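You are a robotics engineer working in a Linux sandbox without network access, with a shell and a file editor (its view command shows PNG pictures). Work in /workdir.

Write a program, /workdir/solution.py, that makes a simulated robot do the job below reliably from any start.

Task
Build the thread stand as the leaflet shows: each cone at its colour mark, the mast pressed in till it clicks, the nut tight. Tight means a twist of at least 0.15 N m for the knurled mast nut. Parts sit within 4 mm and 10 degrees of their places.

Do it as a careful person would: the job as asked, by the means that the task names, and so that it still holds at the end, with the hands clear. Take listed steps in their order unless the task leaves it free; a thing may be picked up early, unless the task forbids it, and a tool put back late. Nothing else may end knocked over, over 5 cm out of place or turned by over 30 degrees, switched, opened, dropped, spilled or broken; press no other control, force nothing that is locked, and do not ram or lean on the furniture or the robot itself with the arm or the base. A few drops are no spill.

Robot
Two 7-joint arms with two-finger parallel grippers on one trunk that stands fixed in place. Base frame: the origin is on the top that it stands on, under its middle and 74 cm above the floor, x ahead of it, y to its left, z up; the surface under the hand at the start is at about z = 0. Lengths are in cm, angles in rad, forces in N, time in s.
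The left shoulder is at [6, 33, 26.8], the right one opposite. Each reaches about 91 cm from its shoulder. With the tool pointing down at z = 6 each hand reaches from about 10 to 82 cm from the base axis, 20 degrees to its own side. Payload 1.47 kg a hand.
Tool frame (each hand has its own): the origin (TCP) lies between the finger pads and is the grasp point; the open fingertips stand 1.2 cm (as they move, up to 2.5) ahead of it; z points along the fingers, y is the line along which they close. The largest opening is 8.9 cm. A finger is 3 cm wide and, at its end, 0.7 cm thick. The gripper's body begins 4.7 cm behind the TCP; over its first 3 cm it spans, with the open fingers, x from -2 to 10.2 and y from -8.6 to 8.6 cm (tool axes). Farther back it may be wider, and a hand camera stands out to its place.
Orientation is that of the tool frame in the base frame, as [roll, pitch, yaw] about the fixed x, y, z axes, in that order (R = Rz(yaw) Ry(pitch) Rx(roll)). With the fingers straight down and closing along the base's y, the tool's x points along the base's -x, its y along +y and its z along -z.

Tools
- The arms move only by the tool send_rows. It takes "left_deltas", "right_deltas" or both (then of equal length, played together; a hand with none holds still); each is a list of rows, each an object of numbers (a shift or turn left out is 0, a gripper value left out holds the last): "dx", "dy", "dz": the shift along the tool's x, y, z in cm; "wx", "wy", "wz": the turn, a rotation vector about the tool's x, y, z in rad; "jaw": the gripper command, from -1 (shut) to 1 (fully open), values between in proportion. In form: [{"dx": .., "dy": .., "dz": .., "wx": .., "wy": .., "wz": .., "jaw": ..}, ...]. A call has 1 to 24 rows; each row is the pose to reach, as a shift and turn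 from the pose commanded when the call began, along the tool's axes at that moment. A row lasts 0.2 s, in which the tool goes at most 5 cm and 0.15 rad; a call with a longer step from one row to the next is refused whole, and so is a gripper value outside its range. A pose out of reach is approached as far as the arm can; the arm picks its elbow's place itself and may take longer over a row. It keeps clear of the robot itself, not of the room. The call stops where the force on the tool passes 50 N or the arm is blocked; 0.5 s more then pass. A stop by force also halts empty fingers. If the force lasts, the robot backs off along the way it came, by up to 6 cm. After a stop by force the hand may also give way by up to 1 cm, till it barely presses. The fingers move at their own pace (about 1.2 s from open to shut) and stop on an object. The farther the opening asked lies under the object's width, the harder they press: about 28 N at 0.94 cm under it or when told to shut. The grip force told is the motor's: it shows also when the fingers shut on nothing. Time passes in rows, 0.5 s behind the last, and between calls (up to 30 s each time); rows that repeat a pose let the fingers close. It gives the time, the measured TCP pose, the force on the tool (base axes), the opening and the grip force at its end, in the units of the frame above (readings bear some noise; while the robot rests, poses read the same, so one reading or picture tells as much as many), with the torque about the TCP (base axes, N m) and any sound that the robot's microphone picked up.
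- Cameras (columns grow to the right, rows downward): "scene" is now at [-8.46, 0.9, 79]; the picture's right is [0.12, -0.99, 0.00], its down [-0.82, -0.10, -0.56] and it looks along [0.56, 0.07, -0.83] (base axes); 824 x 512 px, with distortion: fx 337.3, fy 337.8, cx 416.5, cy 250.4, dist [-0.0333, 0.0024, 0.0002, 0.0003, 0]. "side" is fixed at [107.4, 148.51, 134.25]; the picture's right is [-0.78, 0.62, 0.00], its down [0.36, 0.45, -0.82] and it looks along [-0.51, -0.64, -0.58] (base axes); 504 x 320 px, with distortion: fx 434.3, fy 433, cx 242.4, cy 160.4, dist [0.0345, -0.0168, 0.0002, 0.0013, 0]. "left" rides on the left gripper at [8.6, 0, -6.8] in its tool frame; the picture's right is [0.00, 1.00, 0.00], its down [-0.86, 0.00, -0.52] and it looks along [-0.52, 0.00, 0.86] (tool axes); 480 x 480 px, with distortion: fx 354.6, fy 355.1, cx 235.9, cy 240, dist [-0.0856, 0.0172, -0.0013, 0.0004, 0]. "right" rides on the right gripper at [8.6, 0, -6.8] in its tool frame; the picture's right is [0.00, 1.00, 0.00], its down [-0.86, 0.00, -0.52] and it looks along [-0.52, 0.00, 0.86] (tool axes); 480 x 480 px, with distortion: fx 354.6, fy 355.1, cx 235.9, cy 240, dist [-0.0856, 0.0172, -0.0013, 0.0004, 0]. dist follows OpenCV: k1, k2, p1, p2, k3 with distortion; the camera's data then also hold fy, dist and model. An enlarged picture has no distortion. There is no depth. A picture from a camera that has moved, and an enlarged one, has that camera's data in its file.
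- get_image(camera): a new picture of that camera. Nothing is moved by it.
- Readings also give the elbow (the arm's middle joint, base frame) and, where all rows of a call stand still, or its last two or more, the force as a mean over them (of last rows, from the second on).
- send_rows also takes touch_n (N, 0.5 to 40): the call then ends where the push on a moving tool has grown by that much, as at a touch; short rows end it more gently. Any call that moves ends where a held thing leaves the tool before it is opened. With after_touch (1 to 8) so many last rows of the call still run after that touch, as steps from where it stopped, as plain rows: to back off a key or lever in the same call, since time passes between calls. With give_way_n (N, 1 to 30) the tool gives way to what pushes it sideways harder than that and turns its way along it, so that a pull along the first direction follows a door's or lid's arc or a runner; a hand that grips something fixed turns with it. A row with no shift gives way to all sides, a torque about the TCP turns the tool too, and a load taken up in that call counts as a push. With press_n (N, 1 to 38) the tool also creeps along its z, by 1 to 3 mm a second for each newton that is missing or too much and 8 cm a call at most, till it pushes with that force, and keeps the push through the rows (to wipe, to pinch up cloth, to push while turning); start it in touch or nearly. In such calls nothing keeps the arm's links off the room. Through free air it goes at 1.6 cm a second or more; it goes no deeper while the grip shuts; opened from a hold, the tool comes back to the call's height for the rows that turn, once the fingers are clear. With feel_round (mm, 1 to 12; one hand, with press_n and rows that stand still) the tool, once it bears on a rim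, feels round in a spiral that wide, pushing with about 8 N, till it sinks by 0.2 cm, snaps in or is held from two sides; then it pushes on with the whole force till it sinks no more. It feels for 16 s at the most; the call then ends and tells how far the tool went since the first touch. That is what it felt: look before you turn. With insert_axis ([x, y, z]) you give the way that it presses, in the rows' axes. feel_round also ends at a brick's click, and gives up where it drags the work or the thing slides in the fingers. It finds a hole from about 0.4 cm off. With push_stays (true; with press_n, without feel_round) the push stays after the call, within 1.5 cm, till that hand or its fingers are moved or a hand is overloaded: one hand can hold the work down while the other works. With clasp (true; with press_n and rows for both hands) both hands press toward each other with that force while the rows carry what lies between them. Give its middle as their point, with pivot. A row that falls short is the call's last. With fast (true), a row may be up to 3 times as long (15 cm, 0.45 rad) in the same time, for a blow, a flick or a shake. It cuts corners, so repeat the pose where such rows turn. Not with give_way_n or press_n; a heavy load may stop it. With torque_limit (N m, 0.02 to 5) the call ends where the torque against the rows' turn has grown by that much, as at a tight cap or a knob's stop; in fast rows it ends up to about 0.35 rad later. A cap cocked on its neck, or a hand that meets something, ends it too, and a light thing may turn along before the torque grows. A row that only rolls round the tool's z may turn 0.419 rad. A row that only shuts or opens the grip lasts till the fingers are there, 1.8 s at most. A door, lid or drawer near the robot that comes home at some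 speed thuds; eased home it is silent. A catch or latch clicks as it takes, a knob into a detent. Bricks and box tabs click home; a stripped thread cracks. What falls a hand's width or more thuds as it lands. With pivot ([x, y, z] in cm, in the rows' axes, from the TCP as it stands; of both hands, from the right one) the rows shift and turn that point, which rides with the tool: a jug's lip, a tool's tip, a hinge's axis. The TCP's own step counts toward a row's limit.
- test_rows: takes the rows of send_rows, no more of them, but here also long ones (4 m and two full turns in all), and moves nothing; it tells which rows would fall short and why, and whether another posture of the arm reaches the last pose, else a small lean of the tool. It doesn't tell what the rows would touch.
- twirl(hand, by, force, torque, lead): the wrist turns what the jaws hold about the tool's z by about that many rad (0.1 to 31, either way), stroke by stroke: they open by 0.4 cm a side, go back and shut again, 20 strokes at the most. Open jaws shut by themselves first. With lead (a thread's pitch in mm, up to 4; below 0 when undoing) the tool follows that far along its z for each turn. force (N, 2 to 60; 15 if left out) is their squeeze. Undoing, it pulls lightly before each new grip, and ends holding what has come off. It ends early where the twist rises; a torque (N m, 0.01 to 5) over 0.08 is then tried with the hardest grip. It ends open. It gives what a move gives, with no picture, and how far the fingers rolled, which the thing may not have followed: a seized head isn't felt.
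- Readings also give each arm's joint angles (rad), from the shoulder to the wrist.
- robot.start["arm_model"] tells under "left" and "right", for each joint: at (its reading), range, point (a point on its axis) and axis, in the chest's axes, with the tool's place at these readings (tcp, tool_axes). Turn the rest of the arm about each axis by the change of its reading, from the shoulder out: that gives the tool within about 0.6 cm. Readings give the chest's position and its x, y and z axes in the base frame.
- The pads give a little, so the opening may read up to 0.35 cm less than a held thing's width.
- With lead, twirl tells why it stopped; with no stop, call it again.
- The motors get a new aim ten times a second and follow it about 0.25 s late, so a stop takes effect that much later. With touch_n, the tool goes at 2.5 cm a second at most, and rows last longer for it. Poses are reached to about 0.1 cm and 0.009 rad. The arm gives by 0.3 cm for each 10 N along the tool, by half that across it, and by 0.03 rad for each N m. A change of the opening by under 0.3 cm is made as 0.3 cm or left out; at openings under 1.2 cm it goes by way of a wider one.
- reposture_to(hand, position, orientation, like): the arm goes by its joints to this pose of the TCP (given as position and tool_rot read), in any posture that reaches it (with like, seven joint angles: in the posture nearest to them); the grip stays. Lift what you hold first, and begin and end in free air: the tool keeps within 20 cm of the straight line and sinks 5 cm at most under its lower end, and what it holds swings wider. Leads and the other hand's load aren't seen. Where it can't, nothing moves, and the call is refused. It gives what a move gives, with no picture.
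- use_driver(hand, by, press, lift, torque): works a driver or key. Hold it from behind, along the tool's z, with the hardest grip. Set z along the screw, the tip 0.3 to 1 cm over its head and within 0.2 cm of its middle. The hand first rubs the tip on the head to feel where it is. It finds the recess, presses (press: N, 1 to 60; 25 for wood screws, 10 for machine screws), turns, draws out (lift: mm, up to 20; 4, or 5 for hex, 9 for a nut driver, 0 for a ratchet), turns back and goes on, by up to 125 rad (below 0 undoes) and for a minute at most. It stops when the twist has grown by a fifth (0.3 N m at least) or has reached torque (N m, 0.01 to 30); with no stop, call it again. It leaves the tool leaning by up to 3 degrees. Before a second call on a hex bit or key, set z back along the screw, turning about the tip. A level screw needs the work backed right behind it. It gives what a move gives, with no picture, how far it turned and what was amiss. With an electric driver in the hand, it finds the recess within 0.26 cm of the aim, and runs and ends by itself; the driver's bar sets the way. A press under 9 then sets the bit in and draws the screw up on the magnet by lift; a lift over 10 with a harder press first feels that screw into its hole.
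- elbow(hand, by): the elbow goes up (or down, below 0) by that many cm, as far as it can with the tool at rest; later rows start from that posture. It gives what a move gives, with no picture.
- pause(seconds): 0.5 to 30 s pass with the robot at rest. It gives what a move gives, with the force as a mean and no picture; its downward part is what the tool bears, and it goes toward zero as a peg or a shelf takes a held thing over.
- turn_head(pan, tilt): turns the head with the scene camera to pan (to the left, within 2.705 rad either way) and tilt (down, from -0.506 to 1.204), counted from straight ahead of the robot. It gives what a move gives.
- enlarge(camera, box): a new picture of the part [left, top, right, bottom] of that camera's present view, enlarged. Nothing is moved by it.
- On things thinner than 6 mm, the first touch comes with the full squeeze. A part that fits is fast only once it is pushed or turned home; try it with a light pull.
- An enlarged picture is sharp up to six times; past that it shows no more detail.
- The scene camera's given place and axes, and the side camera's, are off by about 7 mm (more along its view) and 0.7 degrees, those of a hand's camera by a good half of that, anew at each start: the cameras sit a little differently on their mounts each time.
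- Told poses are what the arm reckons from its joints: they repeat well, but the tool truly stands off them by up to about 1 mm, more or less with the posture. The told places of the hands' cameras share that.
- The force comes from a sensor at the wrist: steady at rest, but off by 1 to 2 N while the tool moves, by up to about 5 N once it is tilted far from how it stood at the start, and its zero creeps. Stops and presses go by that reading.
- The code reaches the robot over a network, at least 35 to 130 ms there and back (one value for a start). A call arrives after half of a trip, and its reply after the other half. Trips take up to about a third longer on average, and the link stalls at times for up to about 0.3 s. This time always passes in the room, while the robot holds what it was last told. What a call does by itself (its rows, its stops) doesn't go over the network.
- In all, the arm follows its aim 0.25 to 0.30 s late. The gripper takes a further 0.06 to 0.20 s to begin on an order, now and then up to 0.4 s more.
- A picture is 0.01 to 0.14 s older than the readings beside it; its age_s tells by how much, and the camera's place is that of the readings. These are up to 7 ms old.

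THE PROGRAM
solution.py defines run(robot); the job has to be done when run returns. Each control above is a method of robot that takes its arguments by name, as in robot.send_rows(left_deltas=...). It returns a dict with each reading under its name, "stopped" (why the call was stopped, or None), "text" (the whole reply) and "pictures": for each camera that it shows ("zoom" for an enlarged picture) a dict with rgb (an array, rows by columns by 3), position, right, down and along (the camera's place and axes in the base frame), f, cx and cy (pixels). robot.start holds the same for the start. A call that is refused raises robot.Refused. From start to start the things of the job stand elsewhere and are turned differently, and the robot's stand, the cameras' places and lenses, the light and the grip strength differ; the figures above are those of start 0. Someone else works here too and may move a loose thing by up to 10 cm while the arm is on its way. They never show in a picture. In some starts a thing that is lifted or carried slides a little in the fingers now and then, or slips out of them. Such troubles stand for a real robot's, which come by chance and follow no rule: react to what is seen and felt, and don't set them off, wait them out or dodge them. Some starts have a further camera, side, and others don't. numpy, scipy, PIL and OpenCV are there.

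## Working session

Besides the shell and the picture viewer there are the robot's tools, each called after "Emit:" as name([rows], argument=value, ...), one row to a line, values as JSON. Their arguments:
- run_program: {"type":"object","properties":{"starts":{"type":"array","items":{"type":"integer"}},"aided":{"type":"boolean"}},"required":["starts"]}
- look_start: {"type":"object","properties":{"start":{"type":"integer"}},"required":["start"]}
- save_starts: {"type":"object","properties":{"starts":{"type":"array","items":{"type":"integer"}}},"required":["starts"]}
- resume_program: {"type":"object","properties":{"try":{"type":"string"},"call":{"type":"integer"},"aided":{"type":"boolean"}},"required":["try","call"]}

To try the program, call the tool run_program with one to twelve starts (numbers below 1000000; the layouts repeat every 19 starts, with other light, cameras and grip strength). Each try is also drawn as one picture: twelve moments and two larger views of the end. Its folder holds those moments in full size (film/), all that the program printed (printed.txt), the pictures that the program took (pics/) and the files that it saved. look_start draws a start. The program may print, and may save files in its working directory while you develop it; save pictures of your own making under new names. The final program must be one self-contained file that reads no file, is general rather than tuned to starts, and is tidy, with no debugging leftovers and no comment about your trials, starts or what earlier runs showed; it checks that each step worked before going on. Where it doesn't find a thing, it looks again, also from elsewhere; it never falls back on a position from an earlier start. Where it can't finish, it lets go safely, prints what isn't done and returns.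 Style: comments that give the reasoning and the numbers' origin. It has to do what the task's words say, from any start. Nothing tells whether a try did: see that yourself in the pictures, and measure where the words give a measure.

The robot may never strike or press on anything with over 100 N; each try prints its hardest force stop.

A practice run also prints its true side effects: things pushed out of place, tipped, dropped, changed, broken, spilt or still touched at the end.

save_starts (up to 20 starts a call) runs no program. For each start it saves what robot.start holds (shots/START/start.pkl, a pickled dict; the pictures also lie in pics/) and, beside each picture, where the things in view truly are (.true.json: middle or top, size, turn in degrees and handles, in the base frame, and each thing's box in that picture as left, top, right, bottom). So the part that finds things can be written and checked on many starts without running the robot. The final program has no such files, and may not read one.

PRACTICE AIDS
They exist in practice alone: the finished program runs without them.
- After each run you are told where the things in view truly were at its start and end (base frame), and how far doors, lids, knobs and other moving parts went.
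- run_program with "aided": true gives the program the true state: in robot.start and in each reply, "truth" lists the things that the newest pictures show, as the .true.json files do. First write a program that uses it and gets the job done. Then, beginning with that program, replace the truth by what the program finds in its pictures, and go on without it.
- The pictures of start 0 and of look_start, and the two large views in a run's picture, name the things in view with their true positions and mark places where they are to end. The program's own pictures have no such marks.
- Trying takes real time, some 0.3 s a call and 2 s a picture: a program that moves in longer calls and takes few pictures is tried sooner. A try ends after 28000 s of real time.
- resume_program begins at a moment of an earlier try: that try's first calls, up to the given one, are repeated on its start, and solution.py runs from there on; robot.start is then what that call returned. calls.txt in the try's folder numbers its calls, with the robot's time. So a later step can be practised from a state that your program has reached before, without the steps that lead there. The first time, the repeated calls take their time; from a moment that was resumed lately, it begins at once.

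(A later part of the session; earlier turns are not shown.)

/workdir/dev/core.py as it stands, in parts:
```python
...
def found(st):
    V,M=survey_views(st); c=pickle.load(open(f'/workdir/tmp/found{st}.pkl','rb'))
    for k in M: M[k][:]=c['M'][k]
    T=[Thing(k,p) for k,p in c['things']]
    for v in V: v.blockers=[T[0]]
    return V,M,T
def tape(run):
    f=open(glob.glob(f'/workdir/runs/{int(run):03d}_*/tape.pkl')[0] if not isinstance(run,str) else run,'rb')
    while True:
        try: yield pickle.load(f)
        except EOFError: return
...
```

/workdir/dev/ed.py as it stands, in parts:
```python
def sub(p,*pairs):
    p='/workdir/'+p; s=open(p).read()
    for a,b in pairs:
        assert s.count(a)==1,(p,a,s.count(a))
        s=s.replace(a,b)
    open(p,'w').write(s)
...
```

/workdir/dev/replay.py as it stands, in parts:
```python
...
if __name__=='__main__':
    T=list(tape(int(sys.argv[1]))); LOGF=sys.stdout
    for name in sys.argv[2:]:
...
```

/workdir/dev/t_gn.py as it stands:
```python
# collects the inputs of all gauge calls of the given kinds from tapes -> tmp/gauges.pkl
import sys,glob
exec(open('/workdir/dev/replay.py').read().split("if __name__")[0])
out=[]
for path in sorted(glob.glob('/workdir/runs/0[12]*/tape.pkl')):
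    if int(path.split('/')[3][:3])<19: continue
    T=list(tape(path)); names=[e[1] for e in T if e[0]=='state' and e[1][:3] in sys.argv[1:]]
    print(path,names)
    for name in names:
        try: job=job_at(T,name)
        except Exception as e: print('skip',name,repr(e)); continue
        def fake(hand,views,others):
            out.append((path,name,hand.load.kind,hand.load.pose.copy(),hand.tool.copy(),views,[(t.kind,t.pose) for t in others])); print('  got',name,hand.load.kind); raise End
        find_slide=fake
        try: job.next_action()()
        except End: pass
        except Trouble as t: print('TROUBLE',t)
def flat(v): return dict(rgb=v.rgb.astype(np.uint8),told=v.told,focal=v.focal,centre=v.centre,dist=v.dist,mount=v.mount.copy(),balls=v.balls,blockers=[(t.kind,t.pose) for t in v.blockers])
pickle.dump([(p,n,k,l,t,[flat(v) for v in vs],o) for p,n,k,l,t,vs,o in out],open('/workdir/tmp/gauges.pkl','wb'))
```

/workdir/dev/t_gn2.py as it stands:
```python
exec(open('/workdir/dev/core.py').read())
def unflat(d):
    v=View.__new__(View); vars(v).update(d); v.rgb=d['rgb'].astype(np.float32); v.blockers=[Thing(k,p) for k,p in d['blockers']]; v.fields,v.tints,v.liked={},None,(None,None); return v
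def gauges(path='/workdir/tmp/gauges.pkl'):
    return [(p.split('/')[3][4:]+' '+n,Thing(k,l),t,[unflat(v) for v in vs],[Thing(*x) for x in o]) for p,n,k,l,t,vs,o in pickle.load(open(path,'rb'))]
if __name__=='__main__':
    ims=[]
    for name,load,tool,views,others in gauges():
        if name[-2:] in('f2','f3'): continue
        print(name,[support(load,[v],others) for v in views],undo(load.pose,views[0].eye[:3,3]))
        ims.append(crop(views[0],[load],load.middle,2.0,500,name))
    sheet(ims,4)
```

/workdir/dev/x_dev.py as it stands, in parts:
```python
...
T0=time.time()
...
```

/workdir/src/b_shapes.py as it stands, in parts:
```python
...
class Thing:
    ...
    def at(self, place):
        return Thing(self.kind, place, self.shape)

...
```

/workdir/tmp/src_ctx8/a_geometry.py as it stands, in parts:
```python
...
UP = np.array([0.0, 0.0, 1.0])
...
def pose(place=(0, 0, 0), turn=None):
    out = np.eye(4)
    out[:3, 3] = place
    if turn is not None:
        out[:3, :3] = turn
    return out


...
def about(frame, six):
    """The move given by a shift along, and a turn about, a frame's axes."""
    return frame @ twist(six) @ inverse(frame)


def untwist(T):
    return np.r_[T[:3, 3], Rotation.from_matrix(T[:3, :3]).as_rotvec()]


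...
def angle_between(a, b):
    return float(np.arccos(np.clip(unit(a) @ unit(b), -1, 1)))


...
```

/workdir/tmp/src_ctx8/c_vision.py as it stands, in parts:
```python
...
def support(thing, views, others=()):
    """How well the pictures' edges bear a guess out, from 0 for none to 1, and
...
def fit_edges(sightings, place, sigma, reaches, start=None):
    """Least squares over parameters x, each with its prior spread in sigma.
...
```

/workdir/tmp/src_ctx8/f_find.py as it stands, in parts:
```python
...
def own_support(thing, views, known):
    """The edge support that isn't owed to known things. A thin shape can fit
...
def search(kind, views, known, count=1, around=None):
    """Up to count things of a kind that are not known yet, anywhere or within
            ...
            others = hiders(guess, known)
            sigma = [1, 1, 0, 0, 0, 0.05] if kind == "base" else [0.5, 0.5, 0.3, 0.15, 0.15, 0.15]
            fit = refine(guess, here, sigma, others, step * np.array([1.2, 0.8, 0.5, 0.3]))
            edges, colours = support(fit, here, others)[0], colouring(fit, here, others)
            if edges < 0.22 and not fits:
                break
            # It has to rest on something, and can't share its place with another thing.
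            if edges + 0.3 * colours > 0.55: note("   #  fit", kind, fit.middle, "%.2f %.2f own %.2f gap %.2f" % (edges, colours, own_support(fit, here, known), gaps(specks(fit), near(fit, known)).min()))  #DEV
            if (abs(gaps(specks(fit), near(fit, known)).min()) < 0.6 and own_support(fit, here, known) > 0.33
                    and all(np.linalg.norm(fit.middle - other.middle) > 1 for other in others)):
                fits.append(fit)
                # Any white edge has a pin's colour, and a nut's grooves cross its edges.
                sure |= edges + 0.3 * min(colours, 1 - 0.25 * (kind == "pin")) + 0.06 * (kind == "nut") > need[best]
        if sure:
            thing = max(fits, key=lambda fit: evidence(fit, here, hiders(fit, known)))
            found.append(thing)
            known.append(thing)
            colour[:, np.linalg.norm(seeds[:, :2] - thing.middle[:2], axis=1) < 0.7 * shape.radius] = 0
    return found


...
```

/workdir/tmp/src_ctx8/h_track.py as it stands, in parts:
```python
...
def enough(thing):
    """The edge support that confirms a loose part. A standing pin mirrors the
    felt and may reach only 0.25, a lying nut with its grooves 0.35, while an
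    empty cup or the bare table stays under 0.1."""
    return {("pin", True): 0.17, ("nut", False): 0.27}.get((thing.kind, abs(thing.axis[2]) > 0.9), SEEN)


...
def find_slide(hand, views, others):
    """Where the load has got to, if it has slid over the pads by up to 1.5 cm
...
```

View /workdir/tmp/m.jpg

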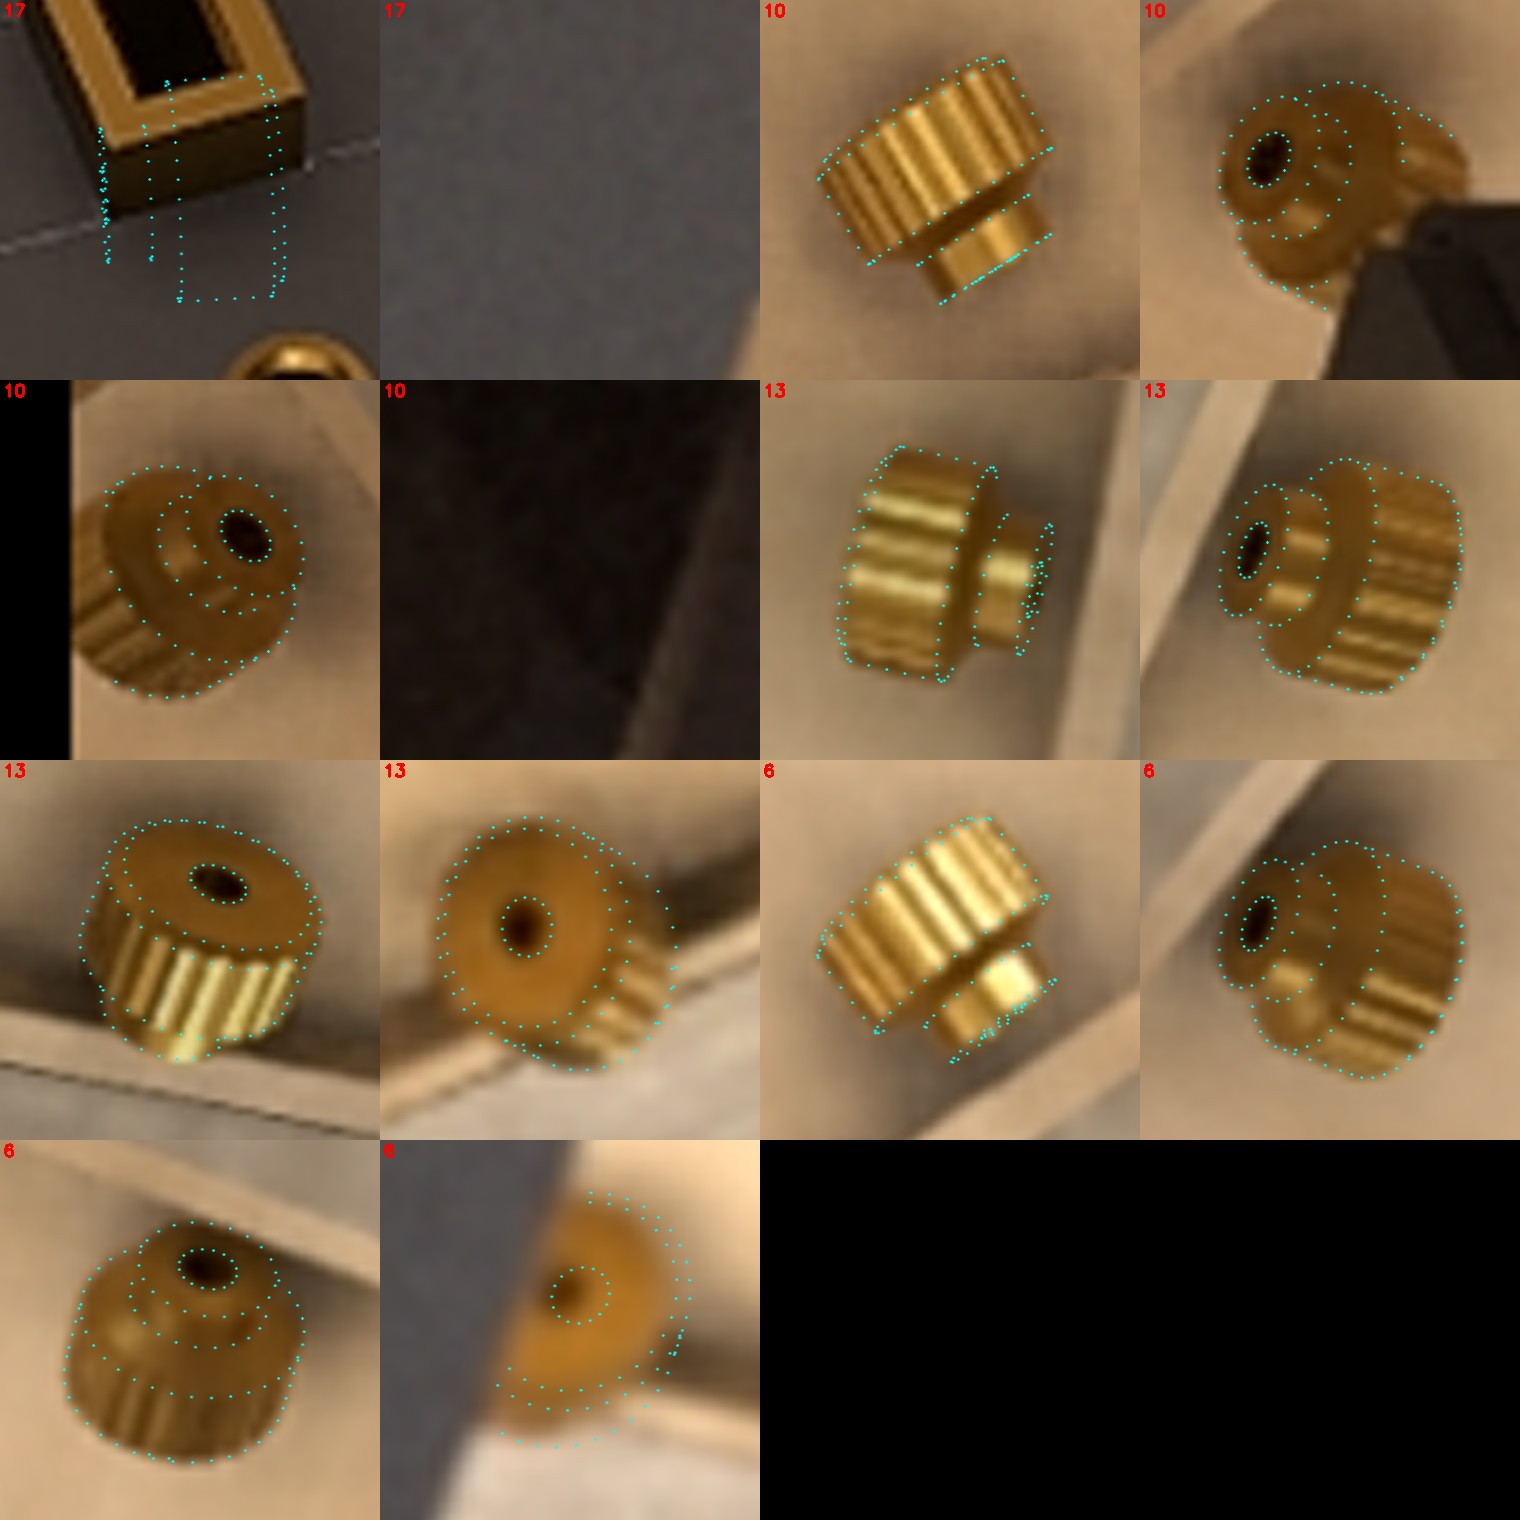

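```bash
cd /workdir && export OMP_NUM_THREADS=1 && python3 - <<'EOF'
exec(open('/workdir/dev/ed.py').read())
sub('src/f_find.py',('0.06 * (kind == "nut") > need','0.12 * (kind == "nut") > need'),('own_support(fit, here, known) > 0.33','own_support(fit, here, known) > 0.3'))
EOF
cat > dev/t_nut5.py <<'EOF'
exec(open('/workdir/dev/core.py').read())
L=[]
def note(*a,draw=None): L.append(a)
for st in map(int,sys.argv[1:]):
    V,M,K=found(st); W=[v for v in V if v.tag in('scene','board')]; known=[t for t in K if t.kind not in('nut','pin')]
    f=search('nut',W,known,1); out=[st,[(t.middle,t.axis) for t in f]]
    for views in (W,W[:3]):
        L.clear(); g=search('nut',views,known+f,1)
        out+=['| false:',len(g),sorted([(a[3],a[2]) for a in L],key=lambda x:-float(x[0][:4])-.3*float(x[0][5:9]))[:1]]
    print(*out,flush=True)
EOF
(python3 dev/t_nut5.py 0 1 2 3 4 5 6 7 8 9 > tmp/a.txt 2>&1 & python3 dev/t_nut5.py 10 11 12 13 14 15 16 17 18 > tmp/b.txt 2>&1 & wait); cat tmp/a.txt tmp/b.txt | sed 's/array//g'
```

```text
0 [(([45.53, 33.98,  2.3 ]), ([0.03, 0.  , 1.  ]))] | false: 0 [] | false: 0 [('0.62 0.57 own 0.12 gap -0.07', ([41.2 ,  9.76,  3.31]))]
1 [(([50.72, 27.14,  2.23]), ([0.05, 0.  , 1.  ]))] | false: 0 [] | false: 1 [('0.82 0.00 own 0.25 gap -0.11', ([42.99, 23.32,  2.44]))]
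2 [(([49.08, 15.78,  2.27]), ([ 0.  , -0.01,  1.  ]))] | false: 0 [] | false: 1 [('0.70 0.50 own 0.31 gap -0.09', ([48.39, -4.53,  3.31]))]
3 [(([43.79, 23.46,  2.26]), ([ 0.03, -0.12,  0.99]))] | false: 0 [] | false: 0 [('0.52 0.38 own 0.18 gap -0.47', ([48.97,  2.05,  3.34]))]
4 [(([46.47, 15.81,  2.19]), ([ 0.02, -0.01,  1.  ]))] | false: 1 [('0.41 0.99 own 0.41 gap -0.04', ([24.  , 64.89,  1.25]))] | false: 0 [('0.69 0.60 own 0.02 gap 0.04', ([51.88, -9.37,  3.41]))]
5 [(([45.58, 27.08,  2.19]), ([0.04, 0.01, 1.  ]))] | false: 0 [] | false: 0 [('0.67 0.50 own 0.14 gap -0.02', ([40.32,  0.32,  3.35]))]
6 [(([43.97, 11.32,  1.29]), ([ 0.12, -0.99,  0.01]))] | false: 0 [('0.45 0.43 own 0.26 gap -0.48', ([50.94, -3.01,  3.42]))] | false: 0 [('0.54 0.52 own 0.11 gap -0.03', ([ 48.78, -10.09,   3.28]))]
7 [(([47.68, 37.15,  2.27]), ([0.05, 0.01, 1.  ]))] | false: 0 [('0.52 0.38 own 0.26 gap -0.48', ([44.46, 13.6 ,  3.36]))] | false: 0 [('0.79 0.50 own 0.19 gap -0.04', ([44.74,  8.41,  3.54]))]
8 [(([41.08, 16.78,  2.24]), ([-0.01, -0.02,  1.  ]))] | false: 0 [] | false: 0 [('0.63 0.00 own 0.02 gap 0.04', ([37.45, 11.88,  2.52]))]
9 [(([40.43, 28.31,  2.27]), ([ 0.02, -0.  ,  1.  ]))] | false: 0 [] | false: 0 [('0.55 0.75 own 0.10 gap -0.02', ([50.9 , -3.11,  3.37]))]
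10 [(([41.66, 31.34,  1.25]), ([-0.02, -1.  , -0.01]))] | false: 0 [('0.38 0.71 own 0.20 gap -0.11', ([54.58, 17.68,  3.27]))] | false: 0 [('0.56 0.99 own 0.25 gap -0.04', ([54.49, 17.66,  3.34]))]
11 [(([46.75, 34.88,  2.19]), ([ 0.04, -0.  ,  1.  ]))] | false: 0 [] | false: 0 [('0.70 0.50 own 0.23 gap 0.05', ([45.5 , 12.46,  3.35]))]
12 [(([51.19, 15.64,  1.  ]), ([ 0.01,  0.01, -1.  ]))] | false: 0 [] | false: 0 [('0.66 0.50 own 0.27 gap -0.06', ([39.56, -6.  ,  3.4 ]))]
13 [(([53.07, 11.72,  1.27]), ([ 0.27, -0.96,  0.02]))] | false: 0 [] | false: 0 [('0.68 0.50 own 0.25 gap 0.04', ([41.12, -4.91,  3.44]))]
14 [(([47.54, 35.64,  2.23]), ([ 0.  , -0.03,  1.  ]))] | false: 0 [] | false: 0 [('0.72 0.50 own 0.27 gap -0.09', ([43.6, 13.6,  3.3]))]
15 [(([39.55, 28.75,  2.2 ]), ([0.03, 0.02, 1.  ]))] | false: 0 [] | false: 0 [('0.59 0.50 own 0.18 gap -0.05', ([51.47,  6.21,  3.43]))]
16 [(([39.74, 17.14,  2.22]), ([ 0.05, -0.03,  1.  ]))] | false: 0 [('0.47 0.48 own 0.29 gap -0.54', ([ 50.39, -10.67,   3.43]))] | false: 0 [('0.45 0.61 own 0.14 gap -0.04', ([ 56.71, -10.15,   3.26]))]
17 [(([45.64,  9.25,  1.36]), ([-0.03, -1.  , -0.04]))] | false: 0 [] | false: 1 [('0.75 0.50 own 0.13 gap -0.10', ([ 45.11, -11.38,   3.45]))]
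18 [(([42.93, -1.72,  0.94]), ([-0.02,  0.01, -1.  ]))] | false: 0 [('0.66 0.52 own 0.19 gap -0.41', ([ 49.77, -16.8 ,   3.32]))] | false: 0 [('0.72 0.50 own 0.07 gap -0.13', ([ 54.73, -20.9 ,   3.17]))]
```

```bash
cd /workdir && export OMP_NUM_THREADS=1 && python3 - <<'EOF'
exec(open('/workdir/dev/ed.py').read())
sub('src/f_find.py',('own_support(fit, here, known) > 0.3\n','own_support(fit, here, known) > 0.33\n'))
sub('src/h_track.py',('a lying nut with its grooves 0.35','a lying nut with its grooves 0.3'),('("nut", False): 0.27','("nut", False): 0.22'))
sub('dev/replay.py',("T=list(tape(int(sys.argv[1])))","T=list(tape(int(sys.argv[1]) if sys.argv[1].isdigit() else '/workdir/runs/'+sys.argv[1]+'/tape.pkl'))"))
EOF
for r in "029_start120 19f1 19f5 19f7" "029_start116 19f1" "022_start28 19f1" "021_start37 19f1" "019_start31 19f1"; do python3 dev/replay.py $r 2>&1 | grep "^==\|slide\|^gauge\|TROUBLE\|^spot" | cut -c1-250; mkdir -p tmp/g_${r%% *}; rm -f tmp/g_${r%% *}/*; mv runs/999_replay/n*.jpg tmp/g_${r%% *}/; done; ls tmp/g_*
```

```text
== 19f1
spot nut [44.04 11.31  1.29] [ 0.02 -0.05 -0.01] sup 0.61 1.00 [n1]
  slide 0.68 0.57 [ -1.48   0.11   1.29  -0.   -13.87   0.  ]
gauge nut load [-0.54  0.06  0.32 -0.11  0.36 -0.04] base [ 0.32 -0.15 -0.07] 0.04 play [ 0.   -0.09] scene [-0.45 -0.1   0.31] sup [0.71 0.89 0.99 0.11 0.   0.   0.   0.   0.77 0.19 0.68 0.12] [n2]
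TROUBLE the left hand met something
== 19f5
spot nut [41.19 19.15  2.49] [ 0.02 -0.03  0.01] sup 0.68 0.91 [n3]
  slide 0.39 0.79 [-0.65 -0.06  4.9   0.   -0.   -0.  ]
gauge nut load [-0.4  -0.09  4.7  -0.02 -0.11 -0.01] base [ 0.43  0.07 -0.22] 0.05 play [-0.   -0.35] scene [-0.15 -0.06  0.3 ] sup [0.8  0.9  0.95 0.09 0.   0.   0.57 0.05 0.83 0.28 0.79 0.37] [n4]
TROUBLE the nut doesn't find its way in
== 19f7
spot nut [ 46.61 -22.43   1.28] [-0.01  0.02 -0.  ] sup 0.64 1.00 [n5]
  slide 0.39 0.64 [ 0.11 -0.06 -2.1   0.   -2.29 -0.  ]
gauge nut load [-0.81 -0.05 -1.32  0.05 -3.02  0.02] base [ 0.18  0.14 -0.54] -0.04 play [-0.   -0.23] scene [-0.75 -0.16  1.68] sup [0.71 0.86 0.98 0.09 0.   0.   0.64 0.56 0.83 0.27 0.81 0.36] [n6]
TROUBLE the right hand was stopped: stopped in row 5 (right hand): the force on the tool changed by as much as was asked; the commanded pose now lies on the row's line, as far along as the tool got
== 19f1
spot nut [49.14 15.86  2.2 ] [-0.05 -0.05 -0.  ] sup 0.74 1.00 [n1]
  slide 0.74 0.74 [ 0.02  0.    0.12 -0.    0.    0.  ]
gauge nut load [ 0.38 -0.07 -0.32 -0.    0.54  0.  ] base [ 0.88 -0.14 -0.19] 0.05 play [ 0.   -0.08] scene [ 0.33 -0.09  0.47] sup [0.77 0.83 0.97 0.26 0.49 0.17 0.69 0.78 0.95 0.27 0.48 0.14] [n2]
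TROUBLE the left hand was stopped: stopped in row 10 (left hand): the force on the tool changed by as much as was asked; the commanded pose now lies on the row's line, as far along as the tool got
== 19f1
spot nut [40.38 28.09  2.2 ] [ 0.01 -0.01  0.  ] sup 0.68 1.00 [n1]
  slide 0.61 0.66 [ 0.47 -0.1   0.12  0.   -0.    0.  ]
gauge nut load [ 0.59 -0.1   0.21 -0.2   0.55  0.  ] base [-0.2  -0.16 -0.42] -0.02 play [0.43 0.02] scene [ 0.91  0.02 -0.31] sup [0.72 0.84 0.94 0.25 0.61 0.17 0.59 0.77 0.93 0.33 0.55 0.22] [n2]
== 19f1
spot nut [42.88 -1.84  1.  ] [-0.03 -0.01 -0.  ] sup 0.76 1.00 [n1]
spot nut [39.   -0.95  1.3 ] [-0.    0.05  0.02] sup 0.47 0.32 [n2]
TROUBLE the fingers have no room round the nut
== 19f1
spot nut [51.16 15.48  1.  ] [ 0.03 -0.   -0.  ] sup 0.75 1.00 [n1]
spot nut [46.64 12.53  1.29] [0.14 0.03 0.01] sup 0.52 1.00 [n2]
  slide 0.69 0.70 [-0.   -0.05 -0.2   0.   -0.   -0.  ]
gauge nut load [ 0.52 -0.11 -0.7   0.08 -0.96 -0.06] base [0.44 0.3  0.98] 0.06 play [-0.05 -0.05] scene [ 0.23  0.02 -1.32] sup [0.75 0.81 0.   0.   0.58 0.23 0.7  0.78 0.94 0.29 0.6  0.3 ] [n3]
tmp/g_019_start31:
n001_0.jpg
n002_0.jpg
n003_0.jpg
n003_1.jpg
n004_0.jpg

tmp/g_021_start37:
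n001_0.jpg
n002_0.jpg

tmp/g_022_start28:
n001_0.jpg
n002_0.jpg
n002_1.jpg
n003_0.jpg

tmp/g_029_start116:
n001_0.jpg
n002_0.jpg
n002_1.jpg

tmp/g_029_start120:
n001_0.jpg
n002_0.jpg
n002_1.jpg
n002_2.jpg
n003_0.jpg
n003_1.jpg
n003_2.jpg
n003_3.jpg
n003_4.jpg
n003_5.jpg
n003_6.jpg
n003_7.jpg
n003_8.jpg
n004_0.jpg
n004_1.jpg
n005_0.jpg
n005_1.jpg
n005_2.jpg
n006_0.jpg
n006_1.jpg
n007_0.jpg
n007_1.jpg
n008_0.jpg
n009_0.jpg
n009_1.jpg
n010_0.jpg
n010_1.jpg
n011_0.jpg
n011_1.jpg
n012_0.jpg
n013_0.jpg
n013_1.jpg
n014_0.jpg
n014_1.jpg
n015_0.jpg
n015_1.jpg
n016_0.jpg
n016_1.jpg
n017_0.jpg
n018_0.jpg
n018_1.jpg
n019_0.jpg
n020_0.jpg
n021_0.jpg
n021_1.jpg
n022_0.jpg
n023_0.jpg
n024_0.jpg
n024_1.jpg
n025_0.jpg
n026_0.jpg
n027_0.jpg
n027_1.jpg
n028_0.jpg
n029_0.jpg
n030_0.jpg
n030_1.jpg
n031_0.jpg
n031_1.jpg
n032_0.jpg
n033_0.jpg
n033_1.jpg
n034_0.jpg
n034_1.jpg
n035_0.jpg
n036_0.jpg
n036_1.jpg
n037_0.jpg
n038_0.jpg
n039_0.jpg
n039_1.jpg
n040_0.jpg
n041_0.jpg
n042_0.jpg
n042_1.jpg
n043_0.jpg
n044_0.jpg
n044_1.jpg
n045_0.jpg
n045_1.jpg
n046_0.jpg
n047_0.jpg
n048_0.jpg
n048_1.jpg
n049_0.jpg
```

```bash
cd /workdir && export OMP_NUM_THREADS=1 && sed -i "s/<19: continue/<21: continue/" dev/t_gn.py && time python3 dev/t_gn.py 1f1 2f1 3f1 4f1 5f1 8f1 9f1 12f 13f 14f 15f 16f 17f 18f 19f 2>&1 | grep -c got; ls -la tmp/gauges.pkl
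```

```text
47
-rw-r--r-- 1 agent agent 17835353 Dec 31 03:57 tmp/gauges.pkl
real	1m55.250s
user	1m54.050s
sys	0m1.355s
```

```bash
cd /workdir && export OMP_NUM_THREADS=1 && cat > dev/t_gn3.py <<'EOF'
exec(open('/workdir/dev/t_gn2.py').read().split("if __name__")[0])
class H: pass
def polish(t,views,others,pads):
    eyes=[v.eye for v in views]
    x=fit_edges([(v,t,others) for v in views],lambda x,k:(eyes[k],about(pads,x)@t.pose),np.r_[0.15,0.08,0.15,0.02,0.04,0.01],(0.25,0.15,0.1,0.06,0.05))
    return t.at(about(pads,x)@t.pose)
def solve(load,tool,views,others):
    h=H(); h.load=load; h.tool=tool; pads=tool@pose(1.2*UP)
    slid=load.at(find_slide(h,views,others))
    if len(sys.argv)>2 and sys.argv[2]=='old' and support(slid,views,others)[0]<=support(load,views,others)[0]: slid=load
    return polish(slid,views,others,pads)
rng=np.random.default_rng(1); G=gauges(); part=int(sys.argv[1]); bad=tot=0; T0=time.time()
for n,(name,load,tool,views,others) in enumerate(G):
    X=[np.r_[rng.uniform(-1,1)*a,0,rng.uniform(-1,1)*a,0,rng.uniform(-1,1)*b,0] for a,b in((.15,.03),(.5,.12),(.9,.25),(.9,.25))]
    if n%2!=part or name[-2:] in('f2','f3'): continue
    pads=tool@pose(1.2*UP); ref=solve(load,tool,views,others); res=[]
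    for x in X:
        t=solve(ref.at(about(pads,x)@ref.pose),tool,views,others)
        d=t.pose[:3,3]-ref.pose[:3,3]; e=np.hypot(*d[:2]); ok=e<.15 and abs(d[2])<.3; bad+=not ok; tot+=1
        res.append('%s%.1f/%.1f/%.0f(%.2f)'%('' if ok else '!',10*e,10*d[2],np.degrees(angle_between(t.axis,ref.axis)),support(t,views,others)[0]))
    print(name,load.kind,'ref',(untwist(inverse(pads)@ref.pose@inverse(load.pose)@pads)*np.repeat([10,57.3],3))[[0,2,4]].round(1),'%.2f'%support(ref,views,others)[0],*res,flush=True)
print('bad',bad,'of',tot,'time',time.time()-T0)
EOF
(python3 dev/t_gn3.py 0 old > tmp/a.txt 2>&1 & python3 dev/t_gn3.py 1 old > tmp/b.txt 2>&1 & wait); cat tmp/a.txt tmp/b.txt
```

```text
start31 19f1 nut ref [ 0.1 -0.3 -0.3] 0.72 0.1/0.0/0(0.72) 0.1/0.0/0(0.72) 0.1/0.0/0(0.72) 0.1/0.1/0(0.72)
start28 19f1 nut ref [ 0.4 -0.2  0.2] 0.67 0.1/-0.0/0(0.67) 0.1/-0.0/0(0.67) 0.1/-0.0/0(0.67) 0.1/-0.0/0(0.67)
start120 19f1 nut ref [0.  0.3 0.5] 0.71 0.2/-0.4/0(0.71) !7.7/-4.2/18(0.64) !6.2/-3.5/14(0.66) !7.8/-4.6/18(0.64)
start120 19f7 nut ref [ 1.  -2.7 -4.4] 0.66 0.0/0.0/0(0.66) 0.2/0.1/1(0.66) 0.6/-0.1/2(0.66) 0.4/0.1/1(0.66)
bad 3 of 16 time 13.00982666015625
start37 19f1 nut ref [ 1.2 -0.2  1.1] 0.71 0.8/-0.2/2(0.72) 0.5/-0.1/2(0.72) 1.0/-0.2/3(0.72) 0.9/-0.2/3(0.72)
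start116 19f1 nut ref [-0.2 -0.3  0.4] 0.74 0.0/0.0/0(0.74) 0.0/0.0/0(0.74) 0.0/0.0/0(0.74) 0.0/0.0/0(0.74)
start120 19f5 nut ref [-0.3  5.2  4.2] 0.76 0.2/0.0/0(0.76) !0.8/-9.0/7(0.60) 1.1/0.4/3(0.78) !0.5/-6.3/2(0.62)
bad 2 of 12 time 8.530244588851929
```

```bash
cd /workdir && export OMP_NUM_THREADS=1 && sed -i "s/        except Trouble as t: print('TROUBLE',t)/        except Exception as t: print('TROUBLE',repr(t))/; s/<21: continue/ not in (21,22,29): continue/" dev/t_gn.py && time python3 dev/t_gn.py 1f1 2f1 3f1 4f1 5f1 8f1 9f1 12f 13f 14f 15f 16f 17f 18f 19f 2>&1 | grep -v got | cut -c1-200; ls -la tmp/gauges.pkl
```

```text
/workdir/runs/021_start37/tape.pkl ['1f1', '2f1', '3f1', '4f1', '5f1', '8f1', '9f1', '12f1', '12f2', '13f1', '13f2', '14f1', '15f1', '16f1', '17f1', '18f1', '19f1']
TROUBLE Trouble("the right arm doesn't follow its way")
TROUBLE Trouble('the red cone is no longer where it was')
TROUBLE Trouble('the fingers have no room round the nut')
/workdir/runs/022_start28/tape.pkl ['1f1', '2f1', '3f1', '4f1', '5f1', '8f1', '9f1', '12f1', '13f1', '14f1', '15f1', '16f1', '17f1', '18f1', '19f1']
/workdir/runs/029_start116/tape.pkl ['1f1', '2f1', '3f1', '4f1', '5f1', '8f1', '9f1', '12f1', '13f1', '14f1', '15f1', '16f1', '17f1', '18f1', '19f1']
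/workdir/runs/029_start120/tape.pkl ['1f1', '2f1', '3f1', '4f1', '5f1', '8f1', '9f1', '12f1', '13f1', '14f1', '15f1', '16f1', '17f1', '18f1', '19f1', '19f2', '19f3', '19f4', '19f5', '19f6', '19f7']
TROUBLE Trouble('the part had to be set down for a new grasp')
TROUBLE Trouble('the nut slipped out of the right hand')
-rw-r--r-- 1 agent agent 124852393 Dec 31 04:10 tmp/gauges.pkl
real	2m11.530s
user	2m10.098s
sys	0m1.660s
```

```bash
cd /workdir && export OMP_NUM_THREADS=1 && (python3 dev/t_gn3.py 0 old > tmp/a.txt 2>&1 & python3 dev/t_gn3.py 1 old > tmp/b.txt 2>&1 & wait); cat tmp/a.txt tmp/b.txt | sort -k3,3
```

```text
start116 18f1 guide ref [ 0.1 -0.2 -0.1] 0.80 0.0/-0.0/0(0.80) 0.0/-0.0/0(0.80) 0.0/-0.0/0(0.80) 0.0/-0.0/0(0.80)
start120 18f1 guide ref [-0.  -0.   0.1] 0.79 0.0/0.0/0(0.79) 0.0/0.0/0(0.79) 0.0/0.0/0(0.79) 0.0/-0.0/0(0.79)
start28 18f1 guide ref [-0.1  0.2 -0.2] 0.79 0.0/0.0/0(0.79) 0.0/-0.0/0(0.79) 0.0/-0.0/0(0.79) 0.0/-0.0/0(0.79)
start37 18f1 guide ref [ 0.6 -0.7 -0.1] 0.91 0.0/0.0/0(0.90) 0.0/0.0/0(0.90) 0.0/0.0/0(0.90) 0.1/-0.0/0(0.90)
start116 12f1 holder ref [ 0.2 -0.1  0.3] 0.86 0.0/0.0/0(0.86) 0.1/0.0/0(0.86) 0.0/0.0/0(0.86) 0.1/0.1/0(0.86)
start116 9f1 holder ref [ 0.3 -0.4 -0.1] 0.84 0.0/-0.0/0(0.84) 0.0/-0.0/0(0.84) 0.0/-0.0/0(0.84) 0.0/-0.0/0(0.84)
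start120 12f1 holder ref [-0.2 -0.3  0.1] 0.86 0.0/-0.0/0(0.86) 0.0/-0.0/0(0.86) 0.0/-0.0/0(0.86) 0.0/-0.0/0(0.86)
start120 9f1 holder ref [ 0.2 -0.4 -0.3] 0.85 0.0/0.0/0(0.85) 0.0/0.0/0(0.85) 0.0/-0.0/0(0.85) 0.0/0.0/0(0.85)
start28 12f1 holder ref [-0.1 -0.4  0.3] 0.82 0.1/-0.0/0(0.81) 0.1/-0.0/0(0.81) 0.1/-0.0/0(0.81) 0.1/-0.0/0(0.81)
start28 9f1 holder ref [ 0.2 -0.4 -0.1] 0.86 0.0/0.0/0(0.86) 0.0/0.0/0(0.86) 0.0/-0.0/0(0.86) 0.0/0.0/0(0.86)
start37 12f1 holder ref [ 0.3 -0.6  0.7] 0.86 0.0/0.0/0(0.86) 0.0/-0.0/0(0.86) 0.0/-0.0/0(0.86) 0.0/-0.0/0(0.86)
start116 17f1 mast ref [-1.4  1.4 -0. ] 0.71 0.3/1.4/0(0.69) 0.0/-0.0/0(0.71) 0.0/-0.0/0(0.71) 0.0/0.0/0(0.71)
start120 17f1 mast ref [-0.4  0.2 -0.1] 0.74 0.1/-0.1/0(0.74) 0.1/-0.0/0(0.74) 0.6/0.2/0(0.74) 0.1/-0.0/0(0.74)
start28 17f1 mast ref [-1.1  1.2  0.2] 0.73 0.0/0.0/0(0.73) 0.0/0.0/0(0.74) 0.0/0.0/0(0.73) 0.1/0.1/0(0.70)
start37 17f1 mast ref [-0.3  0.5  0.2] 0.57 0.0/-0.0/0(0.57) !5.1/0.1/2(0.68) 0.0/-0.0/0(0.57) 0.0/-0.0/0(0.57)
start116 19f1 nut ref [ 0.  -0.1  0.3] 0.74 0.0/0.0/0(0.74) 0.0/0.0/0(0.74) 0.0/0.0/0(0.74) 0.0/0.0/0(0.74)
start120 19f1 nut ref [-0.5  0.5  0.5] 0.71 0.0/-0.1/0(0.71) !2.3/-2.7/14(0.56) !1.8/-3.2/13(0.55) !6.1/-3.1/15(0.65)
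start120 19f5 nut ref [-0.6  4.5 -0. ] 0.79 0.1/-0.0/0(0.79) !0.8/-9.9/4(0.59) 0.7/-0.2/2(0.78) 0.8/-2.2/2(0.81)
start120 19f7 nut ref [ 0.1 -2.  -2.8] 0.66 0.5/0.1/1(0.66) 0.2/0.0/0(0.66) 0.6/0.1/2(0.66) 0.5/0.1/2(0.66)
start28 19f1 nut ref [0.6 0.  0.2] 0.66 0.1/0.0/0(0.66) 0.1/-0.0/0(0.66) 0.0/0.0/0(0.66) 0.1/0.0/0(0.66)
bad 1 of 116 time 127.89348125457764
bad 8 of 120 time 134.4935019016266
start116 1f1 pin ref [ 0.1 -0.3 -0.4] 0.71 0.1/0.6/0(0.69) 0.0/0.0/0(0.71) 0.2/0.8/1(0.71) 0.0/0.0/0(0.71)
start116 2f1 pin ref [ 0.5 -0.2  0.1] 0.70 0.8/0.0/0(0.72) 0.0/-0.0/0(0.70) 0.8/0.0/0(0.72) 0.0/-0.0/0(0.70)
start116 3f1 pin ref [-0.  -0.1  0.3] 0.63 0.0/-0.0/0(0.63) 0.0/0.0/0(0.64) 1.1/0.1/1(0.65) 0.0/-0.0/0(0.63)
start116 4f1 pin ref [  1.3 -10.8   4.3] 0.60 !3.6/10.3/0(0.59) !2.2/6.6/1(0.67) !3.5/-10.2/3(0.51) !1.8/5.2/3(0.61)
start120 1f1 pin ref [-0.1  0.5 -0.2] 0.70 0.0/0.0/0(0.70) 0.0/0.0/0(0.70) 0.0/0.0/0(0.70) 0.0/0.0/0(0.70)
start120 2f1 pin ref [-0.3 -0.4 -0.3] 0.75 0.0/-0.0/0(0.75) 0.0/-0.0/0(0.75) 0.4/0.9/0(0.71) 0.0/0.0/0(0.75)
start120 3f1 pin ref [ 0.1 -0.3 -0.3] 0.59 0.0/0.0/0(0.61) 0.0/-0.0/0(0.59) 0.0/0.0/0(0.61) 0.0/0.0/0(0.59)
start120 4f1 pin ref [-0.6  0.1 -0.1] 0.60 0.0/-0.0/0(0.60) 0.0/-0.0/0(0.60) 0.0/0.0/0(0.60) 0.0/0.0/0(0.60)
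start28 1f1 pin ref [0.1 0.1 0.5] 0.54 1.3/0.0/1(0.56) 1.3/0.0/1(0.56) 0.0/-0.0/0(0.54) 1.3/0.0/1(0.56)
start28 2f1 pin ref [0.  0.2 0.4] 0.63 0.9/0.8/1(0.63) 0.0/0.0/0(0.63) 0.9/0.8/1(0.63) 0.0/0.0/0(0.63)
start28 3f1 pin ref [ 0.3 -0.2  0.3] 0.71 0.0/-0.0/0(0.71) 0.0/-0.0/0(0.71) 0.0/0.0/0(0.71) 0.0/-0.0/0(0.71)
start28 4f1 pin ref [-0.2 -0.2 -0.2] 0.68 0.8/-0.0/1(0.69) 0.4/0.9/1(0.66) 0.4/0.9/1(0.66) 0.4/0.9/1(0.66)
start37 1f1 pin ref [ 0.  -0.3 -0.2] 0.77 0.0/0.0/0(0.77) 0.0/0.0/0(0.77) 0.0/0.0/0(0.77) 0.0/-0.0/0(0.77)
start37 2f1 pin ref [-0.1 -0.1 -0.6] 0.78 0.0/0.0/0(0.78) 1.4/0.0/1(0.78) 0.0/0.0/0(0.78) 0.0/-0.0/0(0.78)
start37 3f1 pin ref [-0.1 -0.2 -0.5] 0.78 0.0/0.0/0(0.78) 0.0/0.0/0(0.78) 0.5/0.8/1(0.75) 1.3/0.0/1(0.77)
start37 4f1 pin ref [ 0.2 -0.3 -0.6] 0.79 0.0/0.0/0(0.79) 0.0/0.0/0(0.79) 0.0/0.0/0(0.79) 0.0/0.0/0(0.79)
start116 16f1 pink ref [ 0.2 -0.4  0.1] 0.82 0.0/-0.0/0(0.82) 0.0/-0.0/0(0.82) 0.0/-0.0/0(0.82) 0.0/0.0/0(0.82)
start120 16f1 pink ref [-0.1 -0.2  0.3] 0.81 0.0/0.0/0(0.81) 0.0/0.0/0(0.81) 0.0/-0.0/0(0.81) 0.0/-0.0/0(0.81)
start28 16f1 pink ref [ 0.6 -0.1 -0.1] 0.70 0.0/-0.0/0(0.70) 0.0/-0.0/0(0.70) 0.0/-0.0/0(0.70) 0.0/0.0/0(0.70)
start37 16f1 pink ref [ 0.1 -0.4 -0.1] 0.79 0.0/-0.0/0(0.79) 0.0/-0.0/0(0.79) 0.0/0.0/0(0.79) 0.0/0.0/0(0.79)
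start116 13f1 red ref [ 0.1 -0.4  0. ] 0.74 0.0/0.0/0(0.74) 0.0/0.0/0(0.74) 0.0/0.0/0(0.74) 0.0/0.0/0(0.74)
start120 13f1 red ref [ 0.4 -0.3  0. ] 0.77 0.0/0.0/0(0.77) 0.0/-0.0/0(0.77) 0.0/0.0/0(0.77) 0.0/0.0/0(0.77)
start28 13f1 red ref [-0.   0.1 -0.1] 0.80 0.0/0.0/0(0.80) 0.0/0.0/0(0.80) 0.0/0.0/0(0.80) 0.0/0.0/0(0.80)
start116 5f1 saucer ref [ 0.1 -0.4 -0.2] 0.70 0.0/-0.0/0(0.70) 0.0/-0.0/0(0.70) 0.0/0.0/0(0.70) 0.0/0.0/0(0.70)
start116 8f1 saucer ref [ 0.   0.5 -0.1] 0.74 0.0/-0.0/0(0.74) 0.0/-0.0/0(0.74) 0.0/-0.0/0(0.74) 0.0/0.0/0(0.74)
start120 5f1 saucer ref [ 0.2 -0.6  0.2] 0.76 0.0/0.0/0(0.76) 0.0/0.0/0(0.76) 0.0/-0.0/0(0.76) 0.0/0.0/0(0.76)
start120 8f1 saucer ref [-0.1 -0.5  0.5] 0.74 0.0/0.0/0(0.74) 0.0/0.0/0(0.74) 0.0/0.0/0(0.74) 0.0/-0.0/0(0.74)
start28 5f1 saucer ref [ 0.3 -0.2 -0.4] 0.75 0.0/0.0/0(0.75) 0.0/-0.0/0(0.75) 0.0/-0.0/0(0.75) 0.0/0.0/0(0.75)
start28 8f1 saucer ref [-0.4  0.7  0.1] 0.80 0.0/-0.0/0(0.80) 0.0/-0.0/0(0.80) 0.0/0.0/0(0.80) 0.0/-0.0/0(0.80)
start37 5f1 saucer ref [ 0.5 -0.3  0.1] 0.74 0.0/0.0/0(0.74) 0.0/-0.0/0(0.74) 0.0/0.0/0(0.74) 0.0/0.0/0(0.74)
start37 8f1 saucer ref [ 0.6 -0.3 -0.2] 0.69 0.0/0.0/0(0.69) 0.0/-0.0/0(0.69) 0.0/-0.0/0(0.69) 0.0/-0.0/0(0.69)
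start116 15f1 teal ref [ 0.1 -0.3 -0.1] 0.82 0.0/0.0/0(0.82) 0.0/0.0/0(0.82) 0.0/-0.0/0(0.82) 0.0/0.0/0(0.82)
start120 15f1 teal ref [ 0.5  0.8 -0.2] 0.83 0.0/-0.0/0(0.83) 0.0/-0.0/0(0.83) 0.0/-0.0/0(0.83) 0.0/-0.0/0(0.83)
start28 15f1 teal ref [0.  0.  0.1] 0.77 0.0/-0.0/0(0.77) 0.0/0.0/0(0.77) 0.0/-0.0/0(0.77) 0.0/-0.0/0(0.77)
start37 15f1 teal ref [ 0.2 -0.3 -0.3] 0.81 0.0/-0.0/0(0.81) 0.0/-0.0/0(0.81) 0.0/-0.0/0(0.81) 0.0/-0.0/0(0.81)
start116 14f1 yellow ref [-1.6 -8.7 12.5] 0.84 0.0/0.0/0(0.84) 0.0/0.0/0(0.84) 0.0/0.0/0(0.84) 0.0/0.0/0(0.84)
start120 14f1 yellow ref [ 0.3 -0.2 -0. ] 0.82 0.0/-0.0/0(0.82) 0.0/0.0/0(0.82) 0.0/0.0/0(0.82) 0.0/-0.0/0(0.82)
start28 14f1 yellow ref [-0.2  0.7 -0. ] 0.73 0.0/-0.0/0(0.73) 0.0/-0.0/0(0.73) 0.0/-0.0/0(0.73) 0.0/-0.0/0(0.73)
start37 14f1 yellow ref [ 0.4 -0.1  0.1] 0.81 0.0/0.0/0(0.81) 0.0/0.0/0(0.81) 0.0/0.0/0(0.81) 0.0/0.0/0(0.81)
```

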